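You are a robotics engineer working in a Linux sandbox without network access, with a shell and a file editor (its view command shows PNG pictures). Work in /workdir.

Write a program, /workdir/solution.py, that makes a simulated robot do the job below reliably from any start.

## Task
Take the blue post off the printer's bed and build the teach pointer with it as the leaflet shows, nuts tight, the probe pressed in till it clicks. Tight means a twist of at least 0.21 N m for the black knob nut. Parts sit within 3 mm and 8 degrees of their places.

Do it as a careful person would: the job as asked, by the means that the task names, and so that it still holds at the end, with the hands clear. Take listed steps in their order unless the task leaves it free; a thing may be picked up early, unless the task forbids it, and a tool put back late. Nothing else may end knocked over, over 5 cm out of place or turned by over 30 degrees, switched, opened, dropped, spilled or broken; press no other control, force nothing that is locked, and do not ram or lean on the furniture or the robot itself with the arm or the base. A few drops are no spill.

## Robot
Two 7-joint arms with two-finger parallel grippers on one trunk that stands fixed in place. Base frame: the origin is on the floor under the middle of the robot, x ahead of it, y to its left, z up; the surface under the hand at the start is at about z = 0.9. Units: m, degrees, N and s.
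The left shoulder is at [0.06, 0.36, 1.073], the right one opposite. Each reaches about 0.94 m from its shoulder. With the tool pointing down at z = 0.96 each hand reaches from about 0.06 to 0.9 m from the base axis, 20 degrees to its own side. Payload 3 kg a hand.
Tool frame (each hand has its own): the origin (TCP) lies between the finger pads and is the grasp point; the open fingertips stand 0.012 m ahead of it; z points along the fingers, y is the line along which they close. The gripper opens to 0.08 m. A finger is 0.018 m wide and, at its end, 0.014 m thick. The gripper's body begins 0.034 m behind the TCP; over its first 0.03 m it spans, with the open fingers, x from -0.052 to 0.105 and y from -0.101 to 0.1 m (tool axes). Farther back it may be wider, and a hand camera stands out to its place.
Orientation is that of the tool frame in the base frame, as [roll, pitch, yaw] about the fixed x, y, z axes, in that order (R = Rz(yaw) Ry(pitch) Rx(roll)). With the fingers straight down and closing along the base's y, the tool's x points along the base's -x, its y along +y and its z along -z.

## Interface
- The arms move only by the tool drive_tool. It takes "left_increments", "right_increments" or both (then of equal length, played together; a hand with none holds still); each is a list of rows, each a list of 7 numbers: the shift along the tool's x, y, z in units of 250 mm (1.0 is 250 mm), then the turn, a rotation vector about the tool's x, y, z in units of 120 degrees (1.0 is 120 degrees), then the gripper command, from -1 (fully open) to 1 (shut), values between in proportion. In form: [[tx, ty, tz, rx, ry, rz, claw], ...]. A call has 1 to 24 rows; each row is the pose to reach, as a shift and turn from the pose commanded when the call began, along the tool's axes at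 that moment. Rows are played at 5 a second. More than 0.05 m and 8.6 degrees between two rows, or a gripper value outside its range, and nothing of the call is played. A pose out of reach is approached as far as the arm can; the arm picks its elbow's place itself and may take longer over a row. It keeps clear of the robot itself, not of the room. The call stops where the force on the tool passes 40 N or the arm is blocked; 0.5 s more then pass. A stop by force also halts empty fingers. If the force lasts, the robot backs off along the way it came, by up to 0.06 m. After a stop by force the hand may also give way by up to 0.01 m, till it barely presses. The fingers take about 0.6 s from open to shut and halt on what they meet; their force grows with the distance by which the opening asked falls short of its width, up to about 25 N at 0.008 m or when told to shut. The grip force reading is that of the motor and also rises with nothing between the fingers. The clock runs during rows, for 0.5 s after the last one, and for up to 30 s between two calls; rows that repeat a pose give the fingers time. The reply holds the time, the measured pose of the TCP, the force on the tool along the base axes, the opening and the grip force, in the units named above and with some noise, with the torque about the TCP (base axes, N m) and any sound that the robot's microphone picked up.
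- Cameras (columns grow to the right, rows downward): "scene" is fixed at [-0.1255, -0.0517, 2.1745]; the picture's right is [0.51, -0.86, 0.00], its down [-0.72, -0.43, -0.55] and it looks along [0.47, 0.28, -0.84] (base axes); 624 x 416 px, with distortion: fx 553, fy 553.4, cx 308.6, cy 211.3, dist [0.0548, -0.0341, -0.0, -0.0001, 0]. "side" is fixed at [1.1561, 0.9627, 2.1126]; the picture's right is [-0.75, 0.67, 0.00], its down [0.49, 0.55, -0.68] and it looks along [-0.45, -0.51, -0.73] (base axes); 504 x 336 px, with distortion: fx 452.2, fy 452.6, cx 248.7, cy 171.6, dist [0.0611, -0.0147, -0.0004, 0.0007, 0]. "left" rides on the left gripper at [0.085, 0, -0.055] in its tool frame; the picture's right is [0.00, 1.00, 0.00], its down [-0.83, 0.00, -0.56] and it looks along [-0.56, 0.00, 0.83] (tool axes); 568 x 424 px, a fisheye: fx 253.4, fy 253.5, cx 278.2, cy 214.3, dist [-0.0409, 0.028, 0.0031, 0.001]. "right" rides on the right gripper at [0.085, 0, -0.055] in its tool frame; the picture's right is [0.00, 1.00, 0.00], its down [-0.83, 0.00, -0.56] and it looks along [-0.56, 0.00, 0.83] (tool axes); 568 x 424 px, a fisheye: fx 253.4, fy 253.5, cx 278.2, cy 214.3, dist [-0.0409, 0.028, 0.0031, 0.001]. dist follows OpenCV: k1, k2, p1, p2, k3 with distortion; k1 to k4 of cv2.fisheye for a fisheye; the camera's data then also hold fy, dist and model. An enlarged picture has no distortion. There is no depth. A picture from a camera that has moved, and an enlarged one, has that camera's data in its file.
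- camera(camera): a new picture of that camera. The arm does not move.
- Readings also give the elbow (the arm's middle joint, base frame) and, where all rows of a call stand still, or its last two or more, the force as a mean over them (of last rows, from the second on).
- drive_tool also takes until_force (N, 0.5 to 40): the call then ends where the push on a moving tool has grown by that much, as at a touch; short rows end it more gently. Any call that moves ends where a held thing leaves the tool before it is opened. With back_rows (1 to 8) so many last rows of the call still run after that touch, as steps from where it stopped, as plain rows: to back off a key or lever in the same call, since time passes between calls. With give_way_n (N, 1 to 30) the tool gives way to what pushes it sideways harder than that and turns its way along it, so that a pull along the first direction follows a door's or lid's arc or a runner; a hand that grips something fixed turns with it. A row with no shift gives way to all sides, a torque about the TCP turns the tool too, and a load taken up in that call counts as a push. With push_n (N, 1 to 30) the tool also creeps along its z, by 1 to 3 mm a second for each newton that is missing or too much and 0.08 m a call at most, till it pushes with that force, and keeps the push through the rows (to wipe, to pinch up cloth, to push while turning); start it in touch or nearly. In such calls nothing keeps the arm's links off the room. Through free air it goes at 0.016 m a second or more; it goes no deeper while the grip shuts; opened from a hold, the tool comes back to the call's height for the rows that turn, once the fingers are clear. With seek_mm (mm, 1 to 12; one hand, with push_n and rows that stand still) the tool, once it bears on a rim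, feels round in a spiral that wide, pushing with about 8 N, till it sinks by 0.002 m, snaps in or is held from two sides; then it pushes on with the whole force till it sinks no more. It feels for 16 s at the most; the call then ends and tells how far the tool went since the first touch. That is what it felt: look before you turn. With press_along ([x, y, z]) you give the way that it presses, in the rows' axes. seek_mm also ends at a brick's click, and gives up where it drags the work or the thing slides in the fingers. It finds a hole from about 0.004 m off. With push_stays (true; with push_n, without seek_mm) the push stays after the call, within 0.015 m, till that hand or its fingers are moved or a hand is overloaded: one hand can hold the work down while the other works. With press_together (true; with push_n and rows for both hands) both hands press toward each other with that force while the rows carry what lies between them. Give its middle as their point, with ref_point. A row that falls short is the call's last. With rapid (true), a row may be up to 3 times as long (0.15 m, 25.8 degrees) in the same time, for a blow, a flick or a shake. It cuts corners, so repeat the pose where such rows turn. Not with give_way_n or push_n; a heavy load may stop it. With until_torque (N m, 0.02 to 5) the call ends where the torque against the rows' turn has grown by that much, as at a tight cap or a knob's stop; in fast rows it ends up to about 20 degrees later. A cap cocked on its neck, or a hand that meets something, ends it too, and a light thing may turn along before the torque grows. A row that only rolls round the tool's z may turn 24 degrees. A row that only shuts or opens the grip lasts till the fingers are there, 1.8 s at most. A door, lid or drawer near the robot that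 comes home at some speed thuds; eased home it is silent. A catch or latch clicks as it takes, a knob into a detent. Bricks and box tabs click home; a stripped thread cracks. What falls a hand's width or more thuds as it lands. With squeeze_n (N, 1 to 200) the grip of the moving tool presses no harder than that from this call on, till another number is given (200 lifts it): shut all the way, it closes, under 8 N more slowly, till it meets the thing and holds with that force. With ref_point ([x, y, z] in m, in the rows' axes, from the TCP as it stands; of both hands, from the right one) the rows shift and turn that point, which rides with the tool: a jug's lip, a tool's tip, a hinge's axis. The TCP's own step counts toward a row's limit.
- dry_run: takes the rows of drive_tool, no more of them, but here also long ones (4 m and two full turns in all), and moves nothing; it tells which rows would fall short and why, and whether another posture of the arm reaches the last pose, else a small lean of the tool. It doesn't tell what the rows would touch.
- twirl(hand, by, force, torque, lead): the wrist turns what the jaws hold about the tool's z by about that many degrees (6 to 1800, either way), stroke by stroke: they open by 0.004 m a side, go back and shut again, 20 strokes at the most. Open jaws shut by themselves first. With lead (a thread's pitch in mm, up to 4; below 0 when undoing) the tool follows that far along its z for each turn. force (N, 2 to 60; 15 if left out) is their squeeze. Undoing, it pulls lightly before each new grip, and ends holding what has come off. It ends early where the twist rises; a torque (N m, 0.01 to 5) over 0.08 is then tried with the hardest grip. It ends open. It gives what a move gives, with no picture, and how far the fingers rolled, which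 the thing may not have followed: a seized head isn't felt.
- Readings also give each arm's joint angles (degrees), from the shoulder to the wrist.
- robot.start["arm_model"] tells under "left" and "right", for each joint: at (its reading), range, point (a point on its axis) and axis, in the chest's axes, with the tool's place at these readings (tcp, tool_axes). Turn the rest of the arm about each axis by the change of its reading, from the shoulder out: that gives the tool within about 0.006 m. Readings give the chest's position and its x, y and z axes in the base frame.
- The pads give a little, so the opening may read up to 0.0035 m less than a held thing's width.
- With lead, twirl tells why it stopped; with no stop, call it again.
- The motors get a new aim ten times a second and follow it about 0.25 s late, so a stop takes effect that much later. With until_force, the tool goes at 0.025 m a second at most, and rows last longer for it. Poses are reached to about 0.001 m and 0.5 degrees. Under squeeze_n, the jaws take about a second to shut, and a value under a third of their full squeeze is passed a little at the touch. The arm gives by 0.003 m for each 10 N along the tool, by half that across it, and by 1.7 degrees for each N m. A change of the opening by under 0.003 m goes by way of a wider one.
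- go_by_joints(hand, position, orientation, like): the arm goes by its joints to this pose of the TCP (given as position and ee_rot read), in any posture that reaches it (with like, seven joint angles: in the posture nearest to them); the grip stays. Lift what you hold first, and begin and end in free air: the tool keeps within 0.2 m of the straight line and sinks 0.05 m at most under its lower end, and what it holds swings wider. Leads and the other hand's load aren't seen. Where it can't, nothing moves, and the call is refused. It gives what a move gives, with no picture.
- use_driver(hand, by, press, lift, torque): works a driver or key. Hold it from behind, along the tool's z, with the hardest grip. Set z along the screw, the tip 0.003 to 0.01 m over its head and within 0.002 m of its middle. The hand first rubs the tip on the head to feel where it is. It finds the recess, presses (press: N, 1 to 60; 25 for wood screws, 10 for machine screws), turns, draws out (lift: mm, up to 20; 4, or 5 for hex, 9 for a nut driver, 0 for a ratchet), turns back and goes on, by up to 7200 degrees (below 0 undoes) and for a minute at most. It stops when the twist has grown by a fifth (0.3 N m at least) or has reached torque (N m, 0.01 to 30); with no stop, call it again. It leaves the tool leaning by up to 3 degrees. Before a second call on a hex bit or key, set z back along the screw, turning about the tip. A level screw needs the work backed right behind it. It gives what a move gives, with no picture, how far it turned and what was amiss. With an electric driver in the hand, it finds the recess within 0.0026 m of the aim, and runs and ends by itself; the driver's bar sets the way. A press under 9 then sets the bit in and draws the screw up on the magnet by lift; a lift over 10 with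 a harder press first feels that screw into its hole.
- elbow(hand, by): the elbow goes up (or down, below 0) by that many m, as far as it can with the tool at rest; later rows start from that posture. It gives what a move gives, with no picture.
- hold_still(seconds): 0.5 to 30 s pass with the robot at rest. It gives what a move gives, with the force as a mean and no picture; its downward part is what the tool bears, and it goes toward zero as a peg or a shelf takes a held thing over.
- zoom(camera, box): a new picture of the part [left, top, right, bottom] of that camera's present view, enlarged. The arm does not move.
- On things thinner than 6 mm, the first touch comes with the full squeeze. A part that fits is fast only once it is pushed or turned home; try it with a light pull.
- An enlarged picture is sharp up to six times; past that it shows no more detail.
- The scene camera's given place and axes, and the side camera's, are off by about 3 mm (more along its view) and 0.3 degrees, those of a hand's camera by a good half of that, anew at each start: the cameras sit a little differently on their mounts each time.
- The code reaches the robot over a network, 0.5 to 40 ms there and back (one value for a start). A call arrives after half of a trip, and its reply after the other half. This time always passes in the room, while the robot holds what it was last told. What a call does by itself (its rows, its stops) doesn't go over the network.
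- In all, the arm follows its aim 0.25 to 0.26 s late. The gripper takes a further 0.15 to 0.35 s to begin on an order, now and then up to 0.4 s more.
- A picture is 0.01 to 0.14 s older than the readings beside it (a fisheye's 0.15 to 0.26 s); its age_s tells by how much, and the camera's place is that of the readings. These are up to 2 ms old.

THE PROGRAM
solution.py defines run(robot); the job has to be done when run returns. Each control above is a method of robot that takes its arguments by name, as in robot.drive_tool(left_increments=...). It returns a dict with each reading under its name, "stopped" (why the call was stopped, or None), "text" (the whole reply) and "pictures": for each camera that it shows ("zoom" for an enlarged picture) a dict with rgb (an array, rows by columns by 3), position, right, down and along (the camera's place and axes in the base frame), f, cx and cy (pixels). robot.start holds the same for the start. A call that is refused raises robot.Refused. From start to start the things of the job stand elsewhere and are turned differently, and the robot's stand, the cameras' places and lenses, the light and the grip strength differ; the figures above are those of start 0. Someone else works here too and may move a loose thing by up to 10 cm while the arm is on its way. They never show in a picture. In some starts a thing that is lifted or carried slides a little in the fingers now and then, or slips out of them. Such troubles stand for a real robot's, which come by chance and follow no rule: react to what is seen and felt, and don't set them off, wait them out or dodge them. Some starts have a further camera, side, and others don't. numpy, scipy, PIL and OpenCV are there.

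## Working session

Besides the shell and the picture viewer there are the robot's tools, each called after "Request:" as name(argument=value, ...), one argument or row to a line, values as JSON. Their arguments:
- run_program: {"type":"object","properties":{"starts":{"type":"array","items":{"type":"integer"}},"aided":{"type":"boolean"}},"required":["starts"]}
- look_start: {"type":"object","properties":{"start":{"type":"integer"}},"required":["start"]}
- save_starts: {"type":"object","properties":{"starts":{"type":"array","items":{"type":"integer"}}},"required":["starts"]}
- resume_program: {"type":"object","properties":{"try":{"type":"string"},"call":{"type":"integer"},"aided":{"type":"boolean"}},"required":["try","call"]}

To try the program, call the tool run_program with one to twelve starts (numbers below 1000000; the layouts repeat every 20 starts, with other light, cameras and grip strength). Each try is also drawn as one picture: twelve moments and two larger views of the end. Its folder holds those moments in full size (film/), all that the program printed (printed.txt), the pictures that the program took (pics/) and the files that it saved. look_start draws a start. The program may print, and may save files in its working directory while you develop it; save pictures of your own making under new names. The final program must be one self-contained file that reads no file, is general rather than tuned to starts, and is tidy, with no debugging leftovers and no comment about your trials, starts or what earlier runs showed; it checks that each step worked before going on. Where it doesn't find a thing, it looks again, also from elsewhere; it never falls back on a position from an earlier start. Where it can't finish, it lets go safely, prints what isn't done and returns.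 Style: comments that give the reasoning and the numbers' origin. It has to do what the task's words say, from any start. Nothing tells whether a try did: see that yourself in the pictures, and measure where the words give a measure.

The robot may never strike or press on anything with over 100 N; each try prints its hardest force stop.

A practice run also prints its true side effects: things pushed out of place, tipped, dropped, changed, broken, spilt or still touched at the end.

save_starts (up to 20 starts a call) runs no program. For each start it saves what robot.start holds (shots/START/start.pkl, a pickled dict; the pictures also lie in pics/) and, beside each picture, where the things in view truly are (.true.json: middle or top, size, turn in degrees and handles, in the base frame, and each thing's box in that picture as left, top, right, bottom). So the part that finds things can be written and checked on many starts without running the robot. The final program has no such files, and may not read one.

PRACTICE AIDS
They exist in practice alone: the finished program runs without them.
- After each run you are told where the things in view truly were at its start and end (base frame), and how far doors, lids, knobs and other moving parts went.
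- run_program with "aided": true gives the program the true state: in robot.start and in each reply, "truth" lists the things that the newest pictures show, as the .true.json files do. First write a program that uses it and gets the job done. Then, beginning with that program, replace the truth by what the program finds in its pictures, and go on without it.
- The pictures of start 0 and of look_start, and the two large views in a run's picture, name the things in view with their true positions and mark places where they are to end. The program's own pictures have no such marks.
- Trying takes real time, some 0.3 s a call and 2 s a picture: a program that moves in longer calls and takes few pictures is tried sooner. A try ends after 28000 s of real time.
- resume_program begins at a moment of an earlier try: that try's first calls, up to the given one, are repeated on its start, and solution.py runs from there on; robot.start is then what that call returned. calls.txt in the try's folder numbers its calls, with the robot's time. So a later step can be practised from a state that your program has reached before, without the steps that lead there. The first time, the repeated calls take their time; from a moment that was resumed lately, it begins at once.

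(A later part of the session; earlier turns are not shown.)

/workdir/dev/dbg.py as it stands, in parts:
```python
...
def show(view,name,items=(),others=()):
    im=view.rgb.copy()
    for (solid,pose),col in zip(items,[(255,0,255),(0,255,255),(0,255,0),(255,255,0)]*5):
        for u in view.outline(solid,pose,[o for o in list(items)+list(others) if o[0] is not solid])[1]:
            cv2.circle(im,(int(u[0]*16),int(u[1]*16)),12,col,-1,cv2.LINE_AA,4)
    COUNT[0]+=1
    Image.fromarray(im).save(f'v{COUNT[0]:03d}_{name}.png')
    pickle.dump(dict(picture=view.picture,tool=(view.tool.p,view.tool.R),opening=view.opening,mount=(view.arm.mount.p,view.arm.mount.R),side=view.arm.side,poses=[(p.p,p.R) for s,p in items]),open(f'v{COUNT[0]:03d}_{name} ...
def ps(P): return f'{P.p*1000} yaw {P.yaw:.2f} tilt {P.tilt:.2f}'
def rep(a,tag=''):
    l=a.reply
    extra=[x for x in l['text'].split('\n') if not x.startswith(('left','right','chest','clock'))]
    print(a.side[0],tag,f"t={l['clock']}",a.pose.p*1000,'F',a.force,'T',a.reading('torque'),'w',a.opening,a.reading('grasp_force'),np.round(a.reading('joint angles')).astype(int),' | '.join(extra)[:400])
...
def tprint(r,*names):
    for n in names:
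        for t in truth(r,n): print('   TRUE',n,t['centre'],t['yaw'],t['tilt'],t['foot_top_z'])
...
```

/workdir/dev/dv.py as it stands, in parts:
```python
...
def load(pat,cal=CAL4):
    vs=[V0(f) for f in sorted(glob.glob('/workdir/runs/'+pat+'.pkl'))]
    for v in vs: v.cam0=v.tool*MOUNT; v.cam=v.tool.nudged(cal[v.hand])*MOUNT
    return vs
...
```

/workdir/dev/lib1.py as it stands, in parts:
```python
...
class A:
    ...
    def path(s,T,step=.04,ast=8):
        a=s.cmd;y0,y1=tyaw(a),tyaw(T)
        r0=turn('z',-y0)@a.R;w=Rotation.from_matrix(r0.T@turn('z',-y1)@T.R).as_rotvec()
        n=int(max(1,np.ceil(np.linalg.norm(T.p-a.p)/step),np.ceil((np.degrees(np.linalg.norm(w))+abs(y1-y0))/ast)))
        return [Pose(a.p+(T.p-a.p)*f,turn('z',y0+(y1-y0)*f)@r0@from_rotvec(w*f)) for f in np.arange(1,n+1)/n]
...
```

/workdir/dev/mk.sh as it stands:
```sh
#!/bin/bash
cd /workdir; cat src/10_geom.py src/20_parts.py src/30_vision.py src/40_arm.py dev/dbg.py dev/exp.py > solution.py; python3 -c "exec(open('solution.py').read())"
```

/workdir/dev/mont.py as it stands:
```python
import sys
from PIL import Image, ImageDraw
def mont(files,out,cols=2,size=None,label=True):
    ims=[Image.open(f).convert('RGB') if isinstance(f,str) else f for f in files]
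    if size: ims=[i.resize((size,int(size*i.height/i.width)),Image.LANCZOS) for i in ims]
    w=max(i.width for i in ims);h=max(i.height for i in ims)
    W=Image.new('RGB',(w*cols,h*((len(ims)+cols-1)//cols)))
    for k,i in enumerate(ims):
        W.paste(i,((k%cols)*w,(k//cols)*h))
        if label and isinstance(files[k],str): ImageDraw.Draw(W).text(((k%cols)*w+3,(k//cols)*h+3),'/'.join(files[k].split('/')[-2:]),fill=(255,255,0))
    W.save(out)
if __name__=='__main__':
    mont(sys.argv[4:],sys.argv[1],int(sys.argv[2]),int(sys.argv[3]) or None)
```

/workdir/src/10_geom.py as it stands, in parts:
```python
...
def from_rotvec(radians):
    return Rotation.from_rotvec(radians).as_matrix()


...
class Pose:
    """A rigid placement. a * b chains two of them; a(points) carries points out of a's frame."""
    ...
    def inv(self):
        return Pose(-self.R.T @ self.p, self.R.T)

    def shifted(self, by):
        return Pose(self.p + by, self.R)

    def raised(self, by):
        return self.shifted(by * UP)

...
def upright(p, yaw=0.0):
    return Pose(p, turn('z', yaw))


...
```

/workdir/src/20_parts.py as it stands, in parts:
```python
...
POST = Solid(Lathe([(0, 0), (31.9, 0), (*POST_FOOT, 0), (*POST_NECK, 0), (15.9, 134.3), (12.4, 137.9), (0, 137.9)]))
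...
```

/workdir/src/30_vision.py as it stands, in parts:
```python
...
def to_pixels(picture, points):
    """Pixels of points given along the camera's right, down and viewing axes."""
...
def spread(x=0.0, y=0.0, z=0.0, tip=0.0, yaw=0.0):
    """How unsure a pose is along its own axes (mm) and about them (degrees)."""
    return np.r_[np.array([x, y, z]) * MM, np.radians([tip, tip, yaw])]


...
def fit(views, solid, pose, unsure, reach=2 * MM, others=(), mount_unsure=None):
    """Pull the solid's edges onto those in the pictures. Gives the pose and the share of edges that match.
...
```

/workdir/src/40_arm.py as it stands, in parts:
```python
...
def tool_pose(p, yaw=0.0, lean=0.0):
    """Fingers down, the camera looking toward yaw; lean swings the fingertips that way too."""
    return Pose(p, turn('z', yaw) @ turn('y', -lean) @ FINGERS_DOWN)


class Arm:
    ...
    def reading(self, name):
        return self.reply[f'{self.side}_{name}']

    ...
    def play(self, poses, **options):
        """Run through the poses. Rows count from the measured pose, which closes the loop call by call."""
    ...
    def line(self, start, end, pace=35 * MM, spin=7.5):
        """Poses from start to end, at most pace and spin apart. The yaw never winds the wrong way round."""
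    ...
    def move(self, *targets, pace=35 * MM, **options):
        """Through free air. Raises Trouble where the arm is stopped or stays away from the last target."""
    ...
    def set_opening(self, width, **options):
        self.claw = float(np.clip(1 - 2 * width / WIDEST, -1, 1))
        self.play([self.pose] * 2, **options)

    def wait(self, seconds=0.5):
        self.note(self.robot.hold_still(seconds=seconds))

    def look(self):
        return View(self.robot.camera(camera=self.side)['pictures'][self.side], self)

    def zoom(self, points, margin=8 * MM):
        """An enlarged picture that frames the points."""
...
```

View /tmp/m.png

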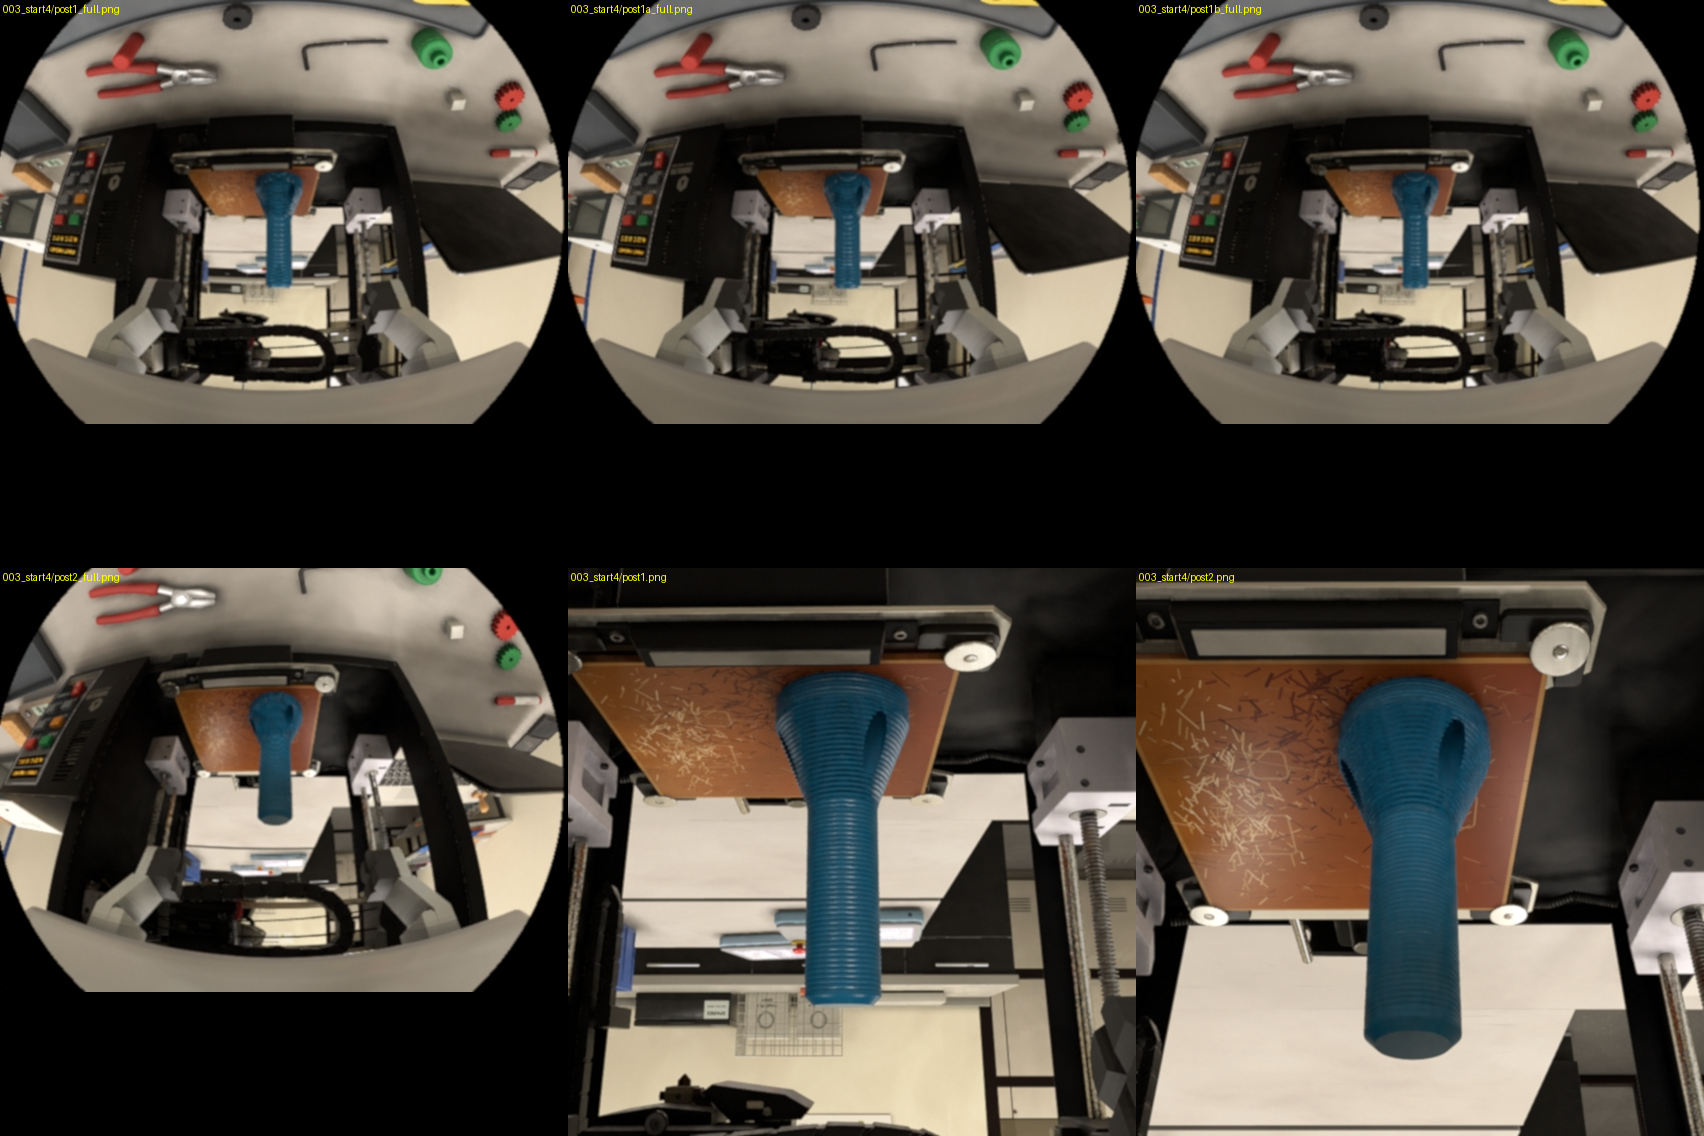

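```bash
cd /workdir; cat dev/dv.py; python3 - <<'E'
import json,glob
import numpy as np
np.set_printoptions(precision=3,suppress=True,linewidth=200)
for s in range(20):
    T={}
    for f in glob.glob(f'shots/{s}/pics/*.true.json'):
        for t in json.load(open(f))['things']: T.setdefault(t['name'],t)
    if s==0: print(list(T))
    pr=[t for n,t in T.items() if 'printer' in n]
    out=[s]
    for n in ['flange stand','3D printer','blue printed part','head cable chain','print key']+[n for n in T if 'print' in n and 'bed' in n]:
        if n in T: out.append((n[:8],T[n]['centre'],T[n].get('yaw')))
    print(out,[(t['name'],t['centre'],t.get('yaw'),t.get('size')) for t in pr])
E
```

```text
import sys,pickle,glob,json
sys.path.insert(0,'/workdir/dev')
from mont import mont
from PIL import Image
exec(open('/workdir/src/10_geom.py').read())
np.set_printoptions(precision=3,suppress=True,linewidth=180)
class V0:
    def __init__(s,f):
        p=pickle.load(open(f,'rb')); s.p=p; s.name=f
        s.img=cv2.GaussianBlur(p['rgb'].astype(np.float32),(0,0),1.0)
        s.cam0=Pose(p['position'],np.c_[p['right'],p['down'],p['along']]); s.cam=s.cam0
        s.hand=p['hand']; s.tool=Pose(p['tool_p'],p['tool_R'])
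    def project(s,P,cam=None):
        c=(cam or s.cam).inv()(P); return c[:,:2]/c[:,2:]*s.p['f']+[s.p['cx'],s.p['cy']]
def measure(v,uv,n,rng,thr=2.0):
    s=np.arange(-rng-1,rng+1.01,.5); t=np.c_[-n[:,1],n[:,0]]
    prof=0
    for k in (-2,0,2):
        g=(uv[:,None]+k*t[:,None]+s[None,:,None]*n[:,None]).astype(np.float32)
        prof=prof+cv2.remap(v.img,g[...,0],g[...,1],cv2.INTER_CUBIC,borderMode=cv2.BORDER_REPLICATE)/3
    G=np.linalg.norm(prof[:,2:]-prof[:,:-2],axis=2); s=s[1:-1]
    pk=(G[:,1:-1]>G[:,:-2])&(G[:,1:-1]>=G[:,2:])&(G[:,1:-1]>thr)
    sc=np.where(pk,np.sqrt(G[:,1:-1])*np.exp(-.5*(s[1:-1]/(rng*.6))**2),0)
    j=sc.argmax(1)+1; i=np.arange(len(uv))
    a,b,c=G[i,j-1],G[i,j],G[i,j+1]
    return s[j]+.5*.5*(a-c)/np.minimum(a-2*b+c,-1e-6), sc.max(1)>0
def draw(v,solid,pose,scale=1):
    eye=pose.inv()(v.cam.p); P,T=solid.edges(eye); P=P[~solid.hides(P,eye)]
    im=cv2.resize(v.p['rgb'],None,fx=scale,fy=scale,interpolation=cv2.INTER_CUBIC)
    for u in (v.project(pose(P))+.5)*scale-.5: cv2.circle(im,(int(round(u[0]*16)),int(round(u[1]*16))),16,(255,0,255),-1,cv2.LINE_AA,4)
    return Image.fromarray(im)
def shapefit(views,make,par,pose,free,posefree=(0,1),cal=None,calfree=False,rngs=(20,12,8,5,3,3,2,2),prior=3.0):
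    """par: dict of mm; cal: dict hand-> 6-vector"""
    par=dict(par); cal={h:np.array((cal or {}).get(h,np.zeros(6)),float) for h in ('left','right')}
    def cam(v,cal): return v.tool.nudged(cal[v.hand])*v.tool.inv()*v.cam0
    for rng in rngs:
        S=make(par); alts=[make({**par,k:par[k]+1e-4}) for k in free]
        J=[];r=[];per=[]
        for v in views:
            v.cam=cam(v,cal); eye=pose.inv()(v.cam.p); P,T=S.edges(eye); vis=~S.hides(P,eye)
            uv=v.project(pose(P)); t=unit(v.project(pose(P+T*1e-4))-uv); n=np.c_[-t[:,1],t[:,0]]
            vis&=(uv>5).all(1)&(uv<np.array(v.img.shape[1::-1])-5).all(1)
            d,ok=measure(v,uv,n,rng); ok&=vis
            cols=[]
            for A in alts:
                Q=A.edges(eye)[0]
                cols.append(((v.project(pose(Q))-uv)*n).sum(1)/1e-4 if len(Q)==len(P) else np.zeros(len(P)))
            for k in posefree:
                e=np.zeros(6);e[k]=1e-6 if k<3 else 1e-6*17.45; cols.append(((v.project(pose.nudged(e)(P))-uv)*n).sum(1)/1e-3)
            if calfree:
                for h in ('left','right'):
                    for k in range(6):
                        c2={a:b.copy() for a,b in cal.items()}; c2[h][k]+=1e-6 if k<3 else 1e-6*17.45
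                        cols.append(((v.project(pose(P),cam(v,c2))-uv)*n).sum(1)/1e-3)
            J.append(np.array(cols).T[ok]); r.append(d[ok]); per.append(np.median(np.abs(d[ok])))
        J=np.vstack(J);r=np.concatenate(r); x=np.zeros(J.shape[1])
        for it in range(10):
            w=1/(1+((r-J@x)/(rng/4))**2)
            x=np.linalg.solve((J.T*w)@J+np.eye(len(x))*prior,(J.T*w)@r)
        for k,dx in zip(free,x): par[k]+=dx
        x=x[len(free):]; e=np.zeros(6)
        for k,dx in zip(posefree,x): e[k]=dx*(1e-3 if k<3 else .01745)
        pose=pose.nudged(e); x=x[len(posefree):]
        if calfree:
            sc=np.array([1e-3]*3+[.01745]*3); cal['left']+=x[:6]*sc; cal['right']+=x[6:]*sc
    for v in views: v.cam=cam(v,cal)
    print({k:round(float(v),2) for k,v in par.items()}); print('pose',pose.p*1000,round(pose.yaw,2),round(pose.tilt,2),'med',np.array(per))
    if calfree:
        for h in cal: print(h,cal[h][:3]*1000,np.degrees(cal[h][3:]))
    return par,pose,cal
def rect(a,b): return [(-a,-b),(a,-b),(a,b),(-a,b)]
MOUNT=Pose([0.085,0,-0.055],Rotation.from_euler('xyz',[-34.25,0,90],degrees=True).as_matrix())
CAL4={'left':np.r_[np.array([1.766,2.359,-2.229])*MM,np.radians([-0.018,-0.063,0.008])],'right':np.r_[np.array([0.424,1.351,-3.919])*MM,np.radians([0.125,-0.068,-0.17])]}
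def load(pat,cal=CAL4):
    vs=[V0(f) for f in sorted(glob.glob('/workdir/runs/'+pat+'.pkl'))]
    for v in vs: v.cam0=v.tool*MOUNT; v.cam=v.tool.nudged(cal[v.hand])*MOUNT
    return vs
def section(v,pose,half,z0,z1,n=500):
    """rectify on the vertical plane through the axis, facing the camera"""
    e=pose.inv()(v.cam.p); s=unit([-e[1],e[0],0]); sc=n/max(2*half,z1-z0)
    X,Z=np.meshgrid(np.arange(n)/sc-n/sc/2,z1-np.arange(n)/sc)
    u=v.project(pose((X.ravel()[:,None]*s+Z.ravel()[:,None]*UP)*MM)).reshape(n,n,2).astype(np.float32)
    im=cv2.remap(v.p['rgb'],u[...,0],u[...,1],cv2.INTER_CUBIC)
    for k in range(-200,200,10):
        c=int(n/2+k*sc)
        if 0<=c<n: im[::5,c]=(255,0,255) if k else (0,255,0)
        c=int((z1-k)*sc)
        if 0<=c<n: im[c,::5]=(255,0,255) if k else (0,255,0)
    return Image.fromarray(im)
def rectify(v,pose,z,half,n=500,st=10):
    g=(np.arange(n)-n/2)*2*half/n; X,Y=np.meshgrid(g,g)
    u=v.project(pose(np.c_[X.ravel(),-Y.ravel(),np.full(n*n,z)]*MM)).reshape(n,n,2).astype(np.float32)
    im=cv2.remap(v.p['rgb'],u[...,0],u[...,1],cv2.INTER_CUBIC)
    for k in range(-200,200,st):
        c=int(n/2+k*n/2/half)
        if 0<=c<n: im[::6,c]=(255,0,255) if k else (0,255,0); im[c,::6]=(255,0,255) if k else (0,255,0)
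    return Image.fromarray(im)
['blue printed part', 'pin adapter', 'clamp yoke', 'grip collar', 'nose cap', 'tip guard', 'black knob nut', 'steel probe', 'print key', 'stop key', 'head cable chain', 'heat key', 'feed key', 'bed key', 'home key']
[0, ('blue pri', [0.719, 0.168, 1.058], 127.0), ('head cab', [0.71, 0.209, 1.22], None), ('print ke', [0.604, -0.107, 1.061], None)] []
[1, ('blue pri', [0.717, 0.008, 1.058], 12.0), ('head cab', [0.707, 0.058, 1.22], None), ('print ke', [0.6, -0.257, 1.061], None)] [('filament printer', [0.752, -0.049, 1.181], -90.0, [0.548, 0.298, 0.562])]
[2, ('blue pri', [0.785, -0.051, 1.058], 54.0), ('print ke', [0.668, -0.324, 1.061], None)] [('printer power switch', [0.666, -0.324, 0.967], None, None)]
[3, ('blue pri', [0.698, 0.121, 1.058], 91.0), ('head cab', [0.71, 0.159, 1.22], None), ('print ke', [0.604, -0.157, 1.061], None)] []
[4, ('blue pri', [0.848, 0.067, 1.058], 113.0), ('print ke', [0.795, -0.212, 1.061], None)] []
[5, ('blue pri', [0.822, -0.008, 1.058], -37.0), ('head cab', [0.846, 0.057, 1.22], None), ('print ke', [0.736, -0.257, 1.061], None)] []
[6, ('blue pri', [0.833, 0.064, 1.058], 143.0), ('print ke', [0.704, -0.207, 1.061], None)] [('printer power switch', [0.702, -0.207, 0.967], None, None)]
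[7, ('blue pri', [0.696, 0.087, 1.058], -90.0), ('print ke', [0.604, -0.157, 1.061], None)] []
[8, ('blue pri', [0.866, 0.01, 1.058], -162.0), ('head cab', [0.91, 0.109, 1.22], None), ('print ke', [0.804, -0.207, 1.061], None)] []
[9, ('blue pri', [0.696, -0.013, 1.058], -90.0), ('print ke', [0.604, -0.257, 1.061], None)] [('filament printer', [0.755, -0.048, 1.181], -90.0, [0.548, 0.298, 0.562])]
[10, ('blue pri', [0.72, 0.048, 1.058], 43.0), ('head cab', [0.775, 0.083, 1.22], None), ('print ke', [0.672, -0.233, 1.061], None)] []
[11, ('blue pri', [0.701, 0.031, 1.058], 85.0), ('head cab', [0.76, 0.059, 1.22], None), ('print ke', [0.654, -0.257, 1.061], None)] [('printer gantry', [0.808, -0.02, 1.219], None, None)]
[12, ('blue pri', [0.688, 0.087, 1.058], -76.0), ('head cab', [0.71, 0.109, 1.22], None), ('print ke', [0.604, -0.207, 1.061], None)] []
[13, ('blue pri', [0.808, -0.053, 1.058], 39.0), ('head cab', [0.854, 0.056, 1.22], None), ('print ke', [0.744, -0.258, 1.061], None)] [('printer gantry', [0.901, -0.023, 1.219], None, None)]
[14, ('blue pri', [0.799, 0.013, 1.058], 11.0), ('print ke', [0.704, -0.207, 1.061], None)] [('printer power switch', [0.702, -0.207, 0.967], None, None)]
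[15, ('blue pri', [0.662, 0.105, 1.058], -132.0), ('head cab', [0.71, 0.209, 1.22], None), ('print ke', [0.604, -0.107, 1.061], None)] []
[16, ('blue pri', [0.696, 0.087, 1.058], -90.0), ('head cab', [0.71, 0.159, 1.22], None), ('print ke', [0.604, -0.157, 1.061], None)] []
[17, ('blue pri', [0.659, -0.031, 1.058], -173.0), ('head cab', [0.71, 0.059, 1.22], None), ('print ke', [0.604, -0.257, 1.061], None)] []
[18, ('blue pri', [0.868, 0.002, 1.058], 38.0), ('print ke', [0.822, -0.231, 1.061], None)] []
[19, ('blue pri', [0.862, -0.007, 1.058], 130.0), ('head cab', [0.91, 0.109, 1.22], None), ('print ke', [0.804, -0.207, 1.061], None)] []
```

```bash
cd /workdir; python3 - <<'E'
import json,glob
import numpy as np
np.set_printoptions(precision=3,suppress=True,linewidth=200)
for s in range(20):
    T={}
    for f in glob.glob(f'shots/{s}/pics/*.true.json'):
        for t in json.load(open(f))['things']: T.setdefault(t['name'],t)
    k=np.array(T['print key']['centre']); ax=T['print key']['axis']; a=np.arctan2(ax[1],ax[0])
    R=np.array([[np.cos(a),np.sin(a),0],[-np.sin(a),np.cos(a),0],[0,0,1]])
    print(s,'ang',round(np.degrees(a),1),'post-key',R@(np.array(T['blue printed part']['centre'])-k), 'yoke-key',np.array(T['clamp yoke']['centre'])-k if 'clamp yoke' in T else None, {n:R@(np.array(T[n]['centre'])-k) for n in T if n in('head cable chain','printer gantry','filament printer') or 'bed' in n and 'key' not in n})
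E
python3 - <<'E'
import sys; sys.path.insert(0,'/workdir/dev')
import pickle
for f in ['post1_full','post2_full']:
    p=pickle.load(open(f'/workdir/runs/003_start4/{f}.pkl','rb')); print({k:v for k,v in p.items() if k!='rgb'})
E
ls runs/004_start4/pics | head -5; ls runs/005_start4 | tr '\n' ' '
```

```text
0 ang 0.0 post-key [ 0.115  0.275 -0.003] yoke-key [-0.219  0.397 -0.142] {'head cable chain': array([0.106, 0.316, 0.159])}
1 ang 0.0 post-key [ 0.117  0.265 -0.003] yoke-key [-0.215  0.397 -0.142] {'head cable chain': array([0.107, 0.315, 0.159]), 'filament printer': array([0.152, 0.208, 0.12 ])}
2 ang 0.0 post-key [ 0.117  0.273 -0.003] yoke-key [-0.233  0.414 -0.142] {}
3 ang 0.0 post-key [ 0.094  0.278 -0.003] yoke-key [-0.219  0.397 -0.142] {'head cable chain': array([0.106, 0.316, 0.159])}
4 ang 0.6 post-key [ 0.056  0.278 -0.003] yoke-key [-0.21   0.402 -0.142] {}
5 ang -0.6 post-key [ 0.084  0.25  -0.003] yoke-key [-0.201  0.397 -0.142] {'head cable chain': array([0.107, 0.315, 0.159])}
6 ang 0.0 post-key [ 0.129  0.271 -0.003] yoke-key [-0.219  0.397 -0.142] {}
7 ang 0.0 post-key [ 0.092  0.244 -0.003] yoke-key [-0.219  0.397 -0.142] {}
8 ang 0.0 post-key [ 0.062  0.217 -0.003] yoke-key [-0.219  0.397 -0.142] {'head cable chain': array([0.106, 0.316, 0.159])}
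9 ang 0.0 post-key [ 0.092  0.244 -0.003] yoke-key [-0.219  0.397 -0.142] {'filament printer': array([0.151, 0.209, 0.12 ])}
10 ang 0.6 post-key [ 0.051  0.281 -0.003] yoke-key [-0.237  0.423 -0.142] {'head cable chain': array([0.106, 0.315, 0.159])}
11 ang 0.0 post-key [ 0.047  0.288 -0.003] yoke-key [-0.219  0.397 -0.142] {'head cable chain': array([0.106, 0.316, 0.159]), 'printer gantry': array([0.154, 0.237, 0.158])}
12 ang 0.0 post-key [ 0.084  0.294 -0.003] yoke-key [-0.219  0.397 -0.142] {'head cable chain': array([0.106, 0.316, 0.159])}
13 ang -0.6 post-key [ 0.062  0.206 -0.003] yoke-key [-0.209  0.398 -0.142] {'head cable chain': array([0.107, 0.315, 0.159]), 'printer gantry': array([0.155, 0.237, 0.158])}
14 ang 0.0 post-key [ 0.095  0.22  -0.003] yoke-key [-0.219  0.397 -0.142] {}
15 ang 0.0 post-key [ 0.058  0.212 -0.003] yoke-key [-0.219  0.397 -0.142] {'head cable chain': array([0.106, 0.316, 0.159])}
16 ang 0.0 post-key [ 0.092  0.244 -0.003] yoke-key [-0.219  0.397 -0.142] {'head cable chain': array([0.106, 0.316, 0.159])}
17 ang 0.0 post-key [ 0.055  0.226 -0.003] yoke-key [-0.219  0.397 -0.142] {'head cable chain': array([0.106, 0.316, 0.159])}
18 ang 0.6 post-key [ 0.048  0.233 -0.003] yoke-key [-0.237  0.421 -0.142] {}
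19 ang 0.0 post-key [ 0.058  0.2   -0.003] yoke-key [-0.219  0.397 -0.142] {'head cable chain': array([0.106, 0.316, 0.159])}
{'position': array([0.5478, 0.0642, 1.1454]), 'right': array([ 6.2e-03,  1.0e+00, -8.0e-04]), 'down': array([ 0.3485, -0.0015,  0.9374]), 'along': array([ 0.9373, -0.0061, -0.3485]), 'f': 253.4, 'cx': 278.2, 'cy': 214.3, 'fy': 253.5, 'dist': array([-0.0409,  0.028 ,  0.0031,  0.001 ]), 'model': 'fisheye', 'age_s': 0.244}
{'position': array([0.6413, 0.065 , 1.2123]), 'right': array([-0.0064,  1.    ,  0.0012]), 'down': array([0.5137, 0.0023, 0.8579]), 'along': array([ 0.8579,  0.0062, -0.5138]), 'f': 253.4, 'cx': 278.2, 'cy': 214.3, 'fy': 253.5, 'dist': array([-0.0409,  0.028 ,  0.0031,  0.001 ]), 'model': 'fisheye', 'age_s': 0.234}
000_left.json
000_left.png
000_right.json
000_right.png
000_scene.json
adapter0.pkl adapter0.png adapter1.pkl adapter1.png adapter2.pkl adapter2.png adapter3.pkl adapter3.png calls.txt cap0.pkl cap0.png cap1.pkl cap1.png cap2.pkl cap2.png cap3.pkl cap3.png film film.png fing0.pkl fing0.png fing1.pkl fing1.png fing2.pkl fing2.png hand0.pkl hand0.png hand1.pkl hand1.png hand2.pkl hand2.png pics post0.pkl post0.png post1.pkl post1.png post2.pkl post2.png post3.pkl post3.png postb0.pkl postb0.png postb1.pkl postb1.png postb2.pkl postb2.png postb3.pkl postb3.png printed.txt printer0.pkl printer0.png solution.py standL0.pkl standL0.png standL1.pkl standL1.png standL2.pkl standL2.png standL3.pkl standL3.png standL4.pkl standL4.png standL5.pkl standL5.png standL6.pkl standL6.png standR0.pkl standR0.png standR1.pkl standR1.png standR2.pkl standR2.png standR3.pkl standR3.png standR4.pkl standR4.png standR5.pkl standR5.png triL0.pkl triL0.png triL1.pkl triL1.png triL2.pkl triL2.png triL3.pkl triL3.png triL4.pkl triL4.png triL5.pkl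 triL5.png triL6.pkl triL6.png yoke0.pkl yoke0.png yoke1.pkl yoke1.png yoke2.pkl yoke2.png yoke3.pkl yoke3.png 
```

```bash
cd /workdir; cat > /tmp/a.py <<'E'
import sys; sys.path.insert(0,'/workdir/dev')
import pickle
from PIL import Image, ImageDraw
exec(open('/workdir/src/10_geom.py').read()); exec(open('/workdir/src/20_parts.py').read()); exec(open('/workdir/src/30_vision.py').read())
ims=[]
for f in ['003_start4/post1_full','003_start4/post2_full']:
    p=pickle.load(open(f'/workdir/runs/{f}.pkl','rb'))
    cam=Pose(p['position'],np.c_[p['right'],p['down'],p['along']])
    Y,Z=np.meshgrid(np.linspace(.3,-.35,780),np.linspace(1.5,.85,780))
    uv=to_pixels(p,cam.inv()(np.stack([Y*0+.80,Y,Z],-1))).astype(np.float32)
    im=cv2.remap(p['rgb'],uv[...,0],uv[...,1],cv2.INTER_CUBIC); im=(255*(im/255.)**.5).astype(np.uint8)
    I=Image.fromarray(im); d=ImageDraw.Draw(I)
    for y in np.arange(-.35,.31,.05): c=(.3-y)*1200; d.line([c,0,c,780],fill=(255,0,255)); d.text((c+2,2),f'{y:.2f}',fill=(255,255,0))
    for z in np.arange(.85,1.5,.05): c=(1.5-z)*1200; d.line([0,c,780,c],fill=(255,0,255)); d.text((2,c+2),f'{z:.2f}',fill=(255,255,0))
    ims.append(np.array(I))
Image.fromarray(np.hstack(ims)).save('/tmp/m.png')
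E
python3 /tmp/a.py
```

```text
(no output)
```

View /tmp/m.png

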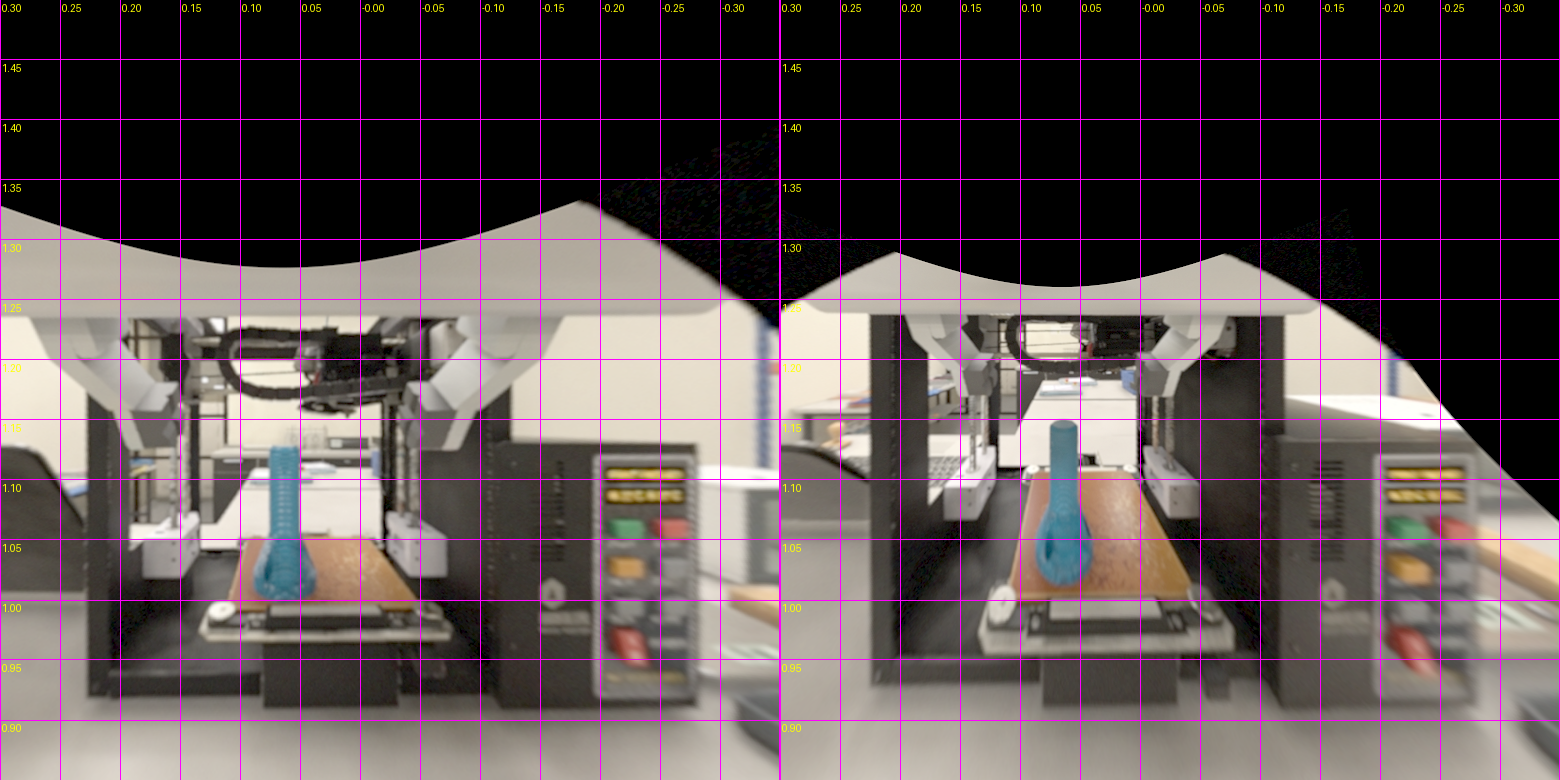

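View /workdir/runs/006_start4/film.png

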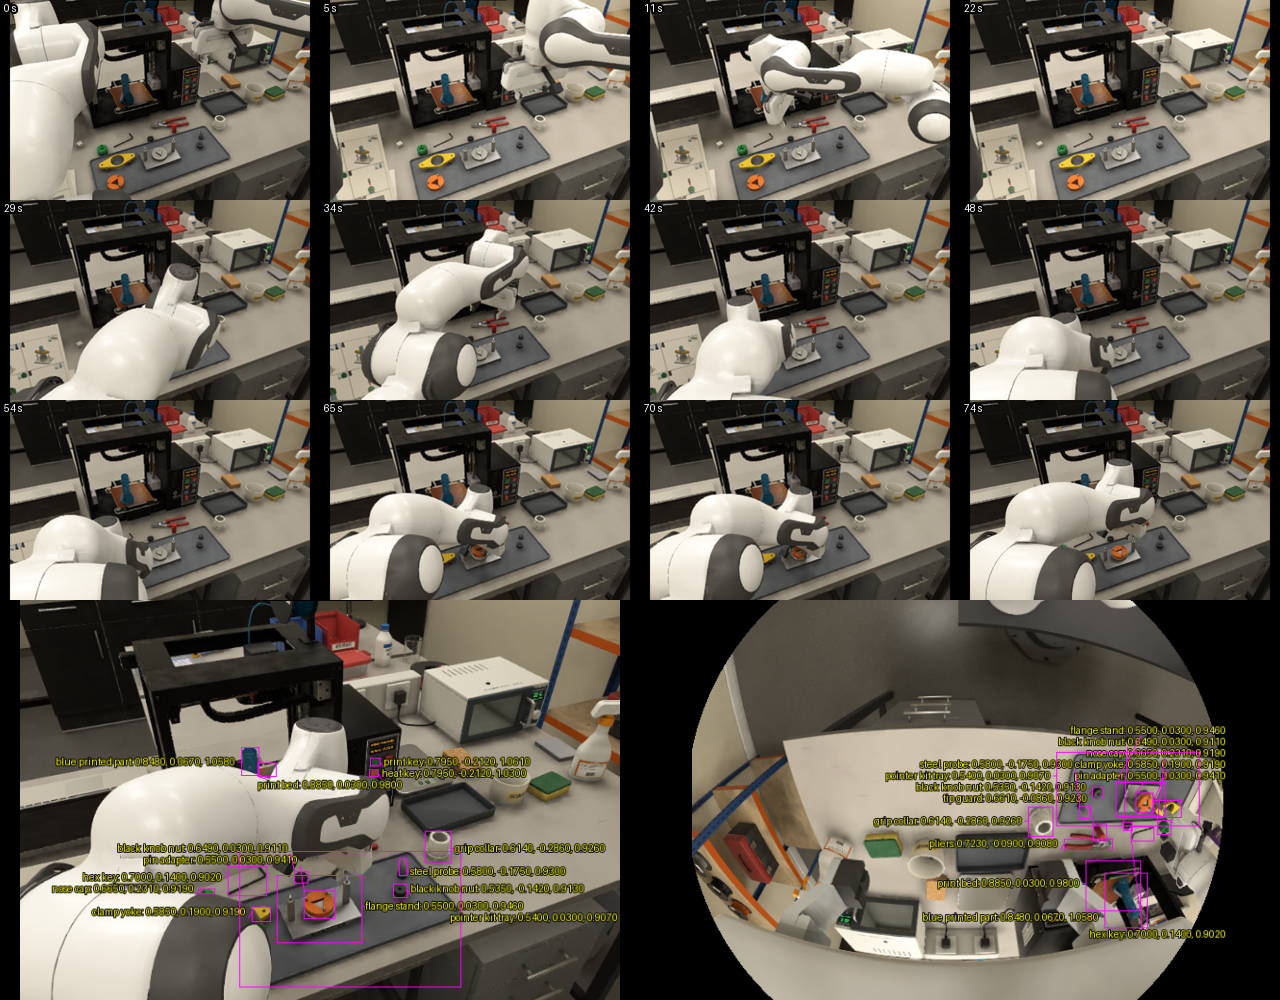

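```bash
cd /workdir; cat >> dev/dbg.py <<'E'
M4={'left':[0.08678,0.001941,-0.055983,-0.470884,-0.46938,1.513751],'right':[0.085397,0.002247,-0.05809,-0.465723,-0.472214,1.523895]}
class Resumed:
    def __init__(s,robot):
        s.robot=robot; s.Refused=robot.Refused
        st=dict(robot.hold_still(seconds=.5)); pics={}
        for k in ('left','right'): pics.update(robot.camera(camera=k)['pictures'])
        st['pictures']=pics; s.start=st
    def __getattr__(s,n): return getattr(s.robot,n)
def resume4(robot):
    r=Resumed(robot); arms=[Arm(r,'left'),Arm(r,'right')]
    for a in arms:
        m=M4[a.side]; a.mount=Pose(m[:3],from_rotvec(m[3:]))
        a.claw=1.0 if a.reading('grasp_force')>8 else 1-2*a.opening/.08
        a.claw=float(np.clip(a.claw,-1,1))
    return arms
def tall(robot,cam,*names):
    r=robot.camera(camera=cam); tprint(r,*names); return r
E
cat > dev/exp.py <<'E'
def run(robot):
    L,R=resume4(robot)
    print(L.reply.keys()); print(robot.start.keys())
    L.set_opening(.06)
    post=np.array([.848,.067,.989])
    G=tool_pose(post+[0,0,.098],0,68)
    L.move(tool_pose([.55,.1,1.2],0,30),G.shifted([-.2,0,.05])); L.wait(); rep(L,'front')
    v=L.look(); show(v,'front')
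    print([t for t in robot.camera(camera='left')['truth'] if t['name'] in('head cable chain','print bed','printer gantry')])
    for i,(dy,dz,lean) in enumerate([(-.07,.08,80),(.05,.12,90),(0,.2,75)]):
        L.move(tool_pose(G.p+[-.16,dy,dz],0,lean)); L.wait(); show(L.look(),'front'); rep(L)
    L.move(G.shifted([-.1,0,.02])); L.wait(); 
    P=upright(post,113+90)
    v=L.zoom(P(POST.corners)); p,q=fit([v],POST,P,spread(3,3,0,0,0)); print(ps(p),q); show(v,'post',[(POST,p)])
    L.move(G,pace=.01,until_force=8); rep(L,'at')
    L.set_opening(0); rep(L,'shut'); L.wait(); rep(L)
    L.play(L.line(L.pose,G.raised(.012),.002),until_force=15); rep(L,'lift'); L.wait(); rep(L)
    show(L.look(),'held')
    tall(robot,'left','blue printed part')
E
dev/mk.sh
```

```text
(no output)
```

Request:
resume_program(
  try="006_start4",
  call=52,
  aided=true,
)

```text
start 4: the program ran to its end; ended at 103 s after 27 calls; force stops 0; side effects: blue part is still touched; picture: runs/007_start4/film.png
truly, at the start (base frame, m): blue printed part middle [0.848, 0.067, 1.058], turned 113.0 degrees; pin adapter middle [0.5, 0.22, 0.915], turned -70.0 degrees; clamp yoke middle [0.585, 0.19, 0.919], turned -90.0 degrees; grip collar middle [0.614, -0.286, 0.926], turned 23.0 degrees; nose cap middle [0.665, 0.231, 0.919], turned -56.0 degrees; tip guard middle [0.661, -0.086, 0.923], turned -178.0 degrees; black knob nut middle [0.535, -0.142, 0.913], turned 68.0 degrees; black knob nut middle [0.649, 0.03, 0.911], turned 139.0 degrees; steel probe middle [0.58, -0.175, 0.93], turned -90.0 degrees; print key middle [0.795, -0.212, 1.061], slid to -0.0 (shut 0.0, open 0.003); stop key middle [0.796, -0.249, 1.061], slid to -0.0 (shut 0.0, open 0.003);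 pointer leaflet middle [0.539, 0.561, 1.033], turned -93.0 degrees; heat key middle [0.795, -0.212, 1.03], slid to -0.0 (shut 0.0, open 0.003); printed gear middle [0.7, 0.4, 0.908], turned -90.0 degrees; feed key middle [0.796, -0.249, 1.03], slid to -0.0 (shut 0.0, open 0.003); printed test cube middle [0.735, 0.31, 0.91], turned 21.0 degrees
truly, at the end (base frame, m): blue printed part middle [0.85, 0.064, 1.07], turned 114.0 degrees; pin adapter middle [0.55, 0.03, 0.941], turned -90.0 degrees; clamp yoke middle [0.585, 0.19, 0.919], turned -90.0 degrees; grip collar middle [0.614, -0.286, 0.926], turned 23.0 degrees; nose cap middle [0.665, 0.231, 0.919], turned -56.0 degrees; tip guard middle [0.661, -0.086, 0.923], turned -178.0 degrees; black knob nut middle [0.535, -0.142, 0.913], turned 68.0 degrees; black knob nut middle [0.649, 0.03, 0.911], turned 139.0 degrees; steel probe middle [0.58, -0.175, 0.93], turned -90.0 degrees; print bed middle [0.885, 0.03, 0.98], slid to 0.17 (shut 0.0, open 0.17); head cable chain middle [0.899, 0.104, 1.22], slid to 0.0 (shut 0.0, open 0.055); printer gantry middle [0.948, 0.026, 1.219], slid to 0.0001 (shut 0.0, open 0.168); print head middle [0.993, -0.018, 1.224], slid to 0.0 (shut 0.0, open 0.11); filament printer middle [0.945, -0.002, 1.181], turned -90.0 degrees; gantry cable chain middle [1.035, -0.101, 1.077], slid to 0.0 (shut 0.0, open 0.085); hex key middle [0.7, 0.14, 0.902], turned -78.0 degrees
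truly, parts that move: print key slides from 0 (shut) to 3 (open) mm: -0 at the start, -0 to -0 on the way, -0 at the end; stop key slides from 0 (shut) to 3 (open) mm: -0 at the start, -0 to -0 on the way, -0 at the end; heat key slides from 0 (shut) to 3 (open) mm: -0 at the start, -0 to -0 on the way, -0 at the end; feed key slides from 0 (shut) to 3 (open) mm: -0 at the start, -0 to -0 on the way, -0 at the end; bed key slides from 0 (shut) to 3 (open) mm: -0 at the start, -0 to -0 on the way, -0 at the end; home key slides from 0 (shut) to 3 (open) mm: -0 at the start, -0 to -0 on the way, -0 at the end; print bed slides from 0 (shut) to 170 (open) mm: 170 at the start, 170 to 170 on the way, 170 at the end; head cable chain slides from 0 (shut) to 55 (open) mm: 0 at the start, 0 to 0 on the way, 0 at the end
n force', 'left_torque', 'left_gripper_width', 'left_grasp_force', 'left_joint angles', 'left_elbow', 'right_position', 'right_ee_rot', 'right_wrist_force', 'right_mean force', 'right_torque', 'right_gripper_width', 'right_grasp_force', 'right_joint angles', 'right_elbow', 'chest position', 'chest axes', 'truth', 'pictures'])
dict_keys(['stopped', 'text', 'clock', 'left_position', 'left_ee_rot', 'left_wrist_force', 'left_torque', 'left_gripper_width', 'left_grasp_force', 'left_joint angles', 'left_elbow', 'right_position', 'right_ee_rot', 'right_wrist_force', 'right_torque', 'right_gripper_width', 'right_grasp_force', 'right_joint angles', 'right_elbow', "left joints allow a turn about the tool's z of", 'chest position', 'chest axes', 'truth', 'pictures', 'arm_model'])
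l front t=81.5 [ 648.5   66.7 1136.4] F [-0.4  1.  -0.4] T [-0.01, -0.03, 0.01] w 0.0601 0.0 [-71 -42  93 130   2 -12  44] 
[{'name': 'head cable chain', 'centre': [0.899, 0.104, 1.22], 'moves': 'slides', 'axis': [-0.01, 1.0, 0.0], 'now': 0.0, 'shut_open': [0.0, 0.055]}, {'name': 'print bed', 'centre': [0.885, 0.03, 0.98], 'handles': [[0.8, 0.033, 0.985]], 'moves': 'slides', 'axis': [-1.0, -0.01, 0.0], 'now': 0.17, 'shut_open': [0.0, 0.17]}, {'name': 'printer gantry', 'centre': [0.948, 0.026, 1.219], 'moves': 'slides', 'axis': [0.0, 0.0, -1.0], 'now': 0.0, 'shut_open': [0.0, 0.168]}]
l  t=84.1 [ 685.4   -5.7 1165.4] F [ 0.5 -0.4 -0.1] T [-0.02, -0.02, 0.0] w 0.0601 0.1 [-79 -60  95 116  10 -12  52] 
l  t=86.8 [ 689.6  116.4 1208.5] F [ 0.3  0.1 -0.1] T [-0.01, 0.01, -0.01] w 0.0601 0.1 [-84 -56  91 127   8 -32  49] 
l  t=89.3 [ 690.8   67.4 1286.2] F [-0.5 -0.1  0.3] T [0.06, 0.0, 0.01] w 0.0601 0.0 [-74 -37  86 115  -3  -3  41] 
[849.21  66.86 989.  ] yaw -157.00 tilt 0.00 0.7422680412371134
l at t=97.4 [ 846.1   69.1 1087.9] F [-0.3  0.4  0.5] T [-0.01, -0.04, -0.01] w 0.0601 0.1 [-120  -52  126   89   -3   -7   46] 
l shut t=98.9 [ 846.    69.  1088.1] F [ 0.5 -0.2  0.1] T [-0.02, 0.03, -0.05] w 0.0308 22.0 [-120  -52  126   89   -3   -7   46] 
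l  t=100.0 [ 846.    69.  1088.1] F [ 0.  -0.1  1. ] T [-0.01, 0.01, 0.01] w 0.0308 22.3 [-120  -52  126   89   -3   -7   46] 
l lift t=101.7 [ 847.1   64.6 1099.9] F [ 0.  -0.3 -0.7] T [0.02, 0.02, -0.02] w 0.0308 21.8 [-120  -51  126   88   -3   -6   45] 
l  t=102.7 [ 847.1   64.6 1099.9] F [-0.9  0.5 -0.2] T [0.01, -0.01, 0.02] w 0.0308 22.1 [-120  -51  126   88   -3   -6   45] 
   TRUE blue printed part [0.85, 0.064, 1.07] 114.0 0 [1.0, 1.139]
```

```bash
cd /workdir; ls runs/007_start4 runs/007_start4/film; python3 dev/mont.py /tmp/m.png 3 568 runs/007_start4/v00[1-6]*.png
```

```text
runs/007_start4:
calls.txt
film
film.png
pics
printed.txt
solution.py
v001_front.pkl
v001_front.png
v002_front.pkl
v002_front.png
v003_front.pkl
v003_front.png
v004_front.pkl
v004_front.png
v005_post.pkl
v005_post.png
v006_held.pkl
v006_held.png

runs/007_start4/film:
00_0s.png
01_11s.png
02_17s.png
03_29s.png
04_42s.png
05_48s.png
06_59s.png
07_65s.png
08_76s.png
09_87s.png
10_92s.png
11_103s.png
```

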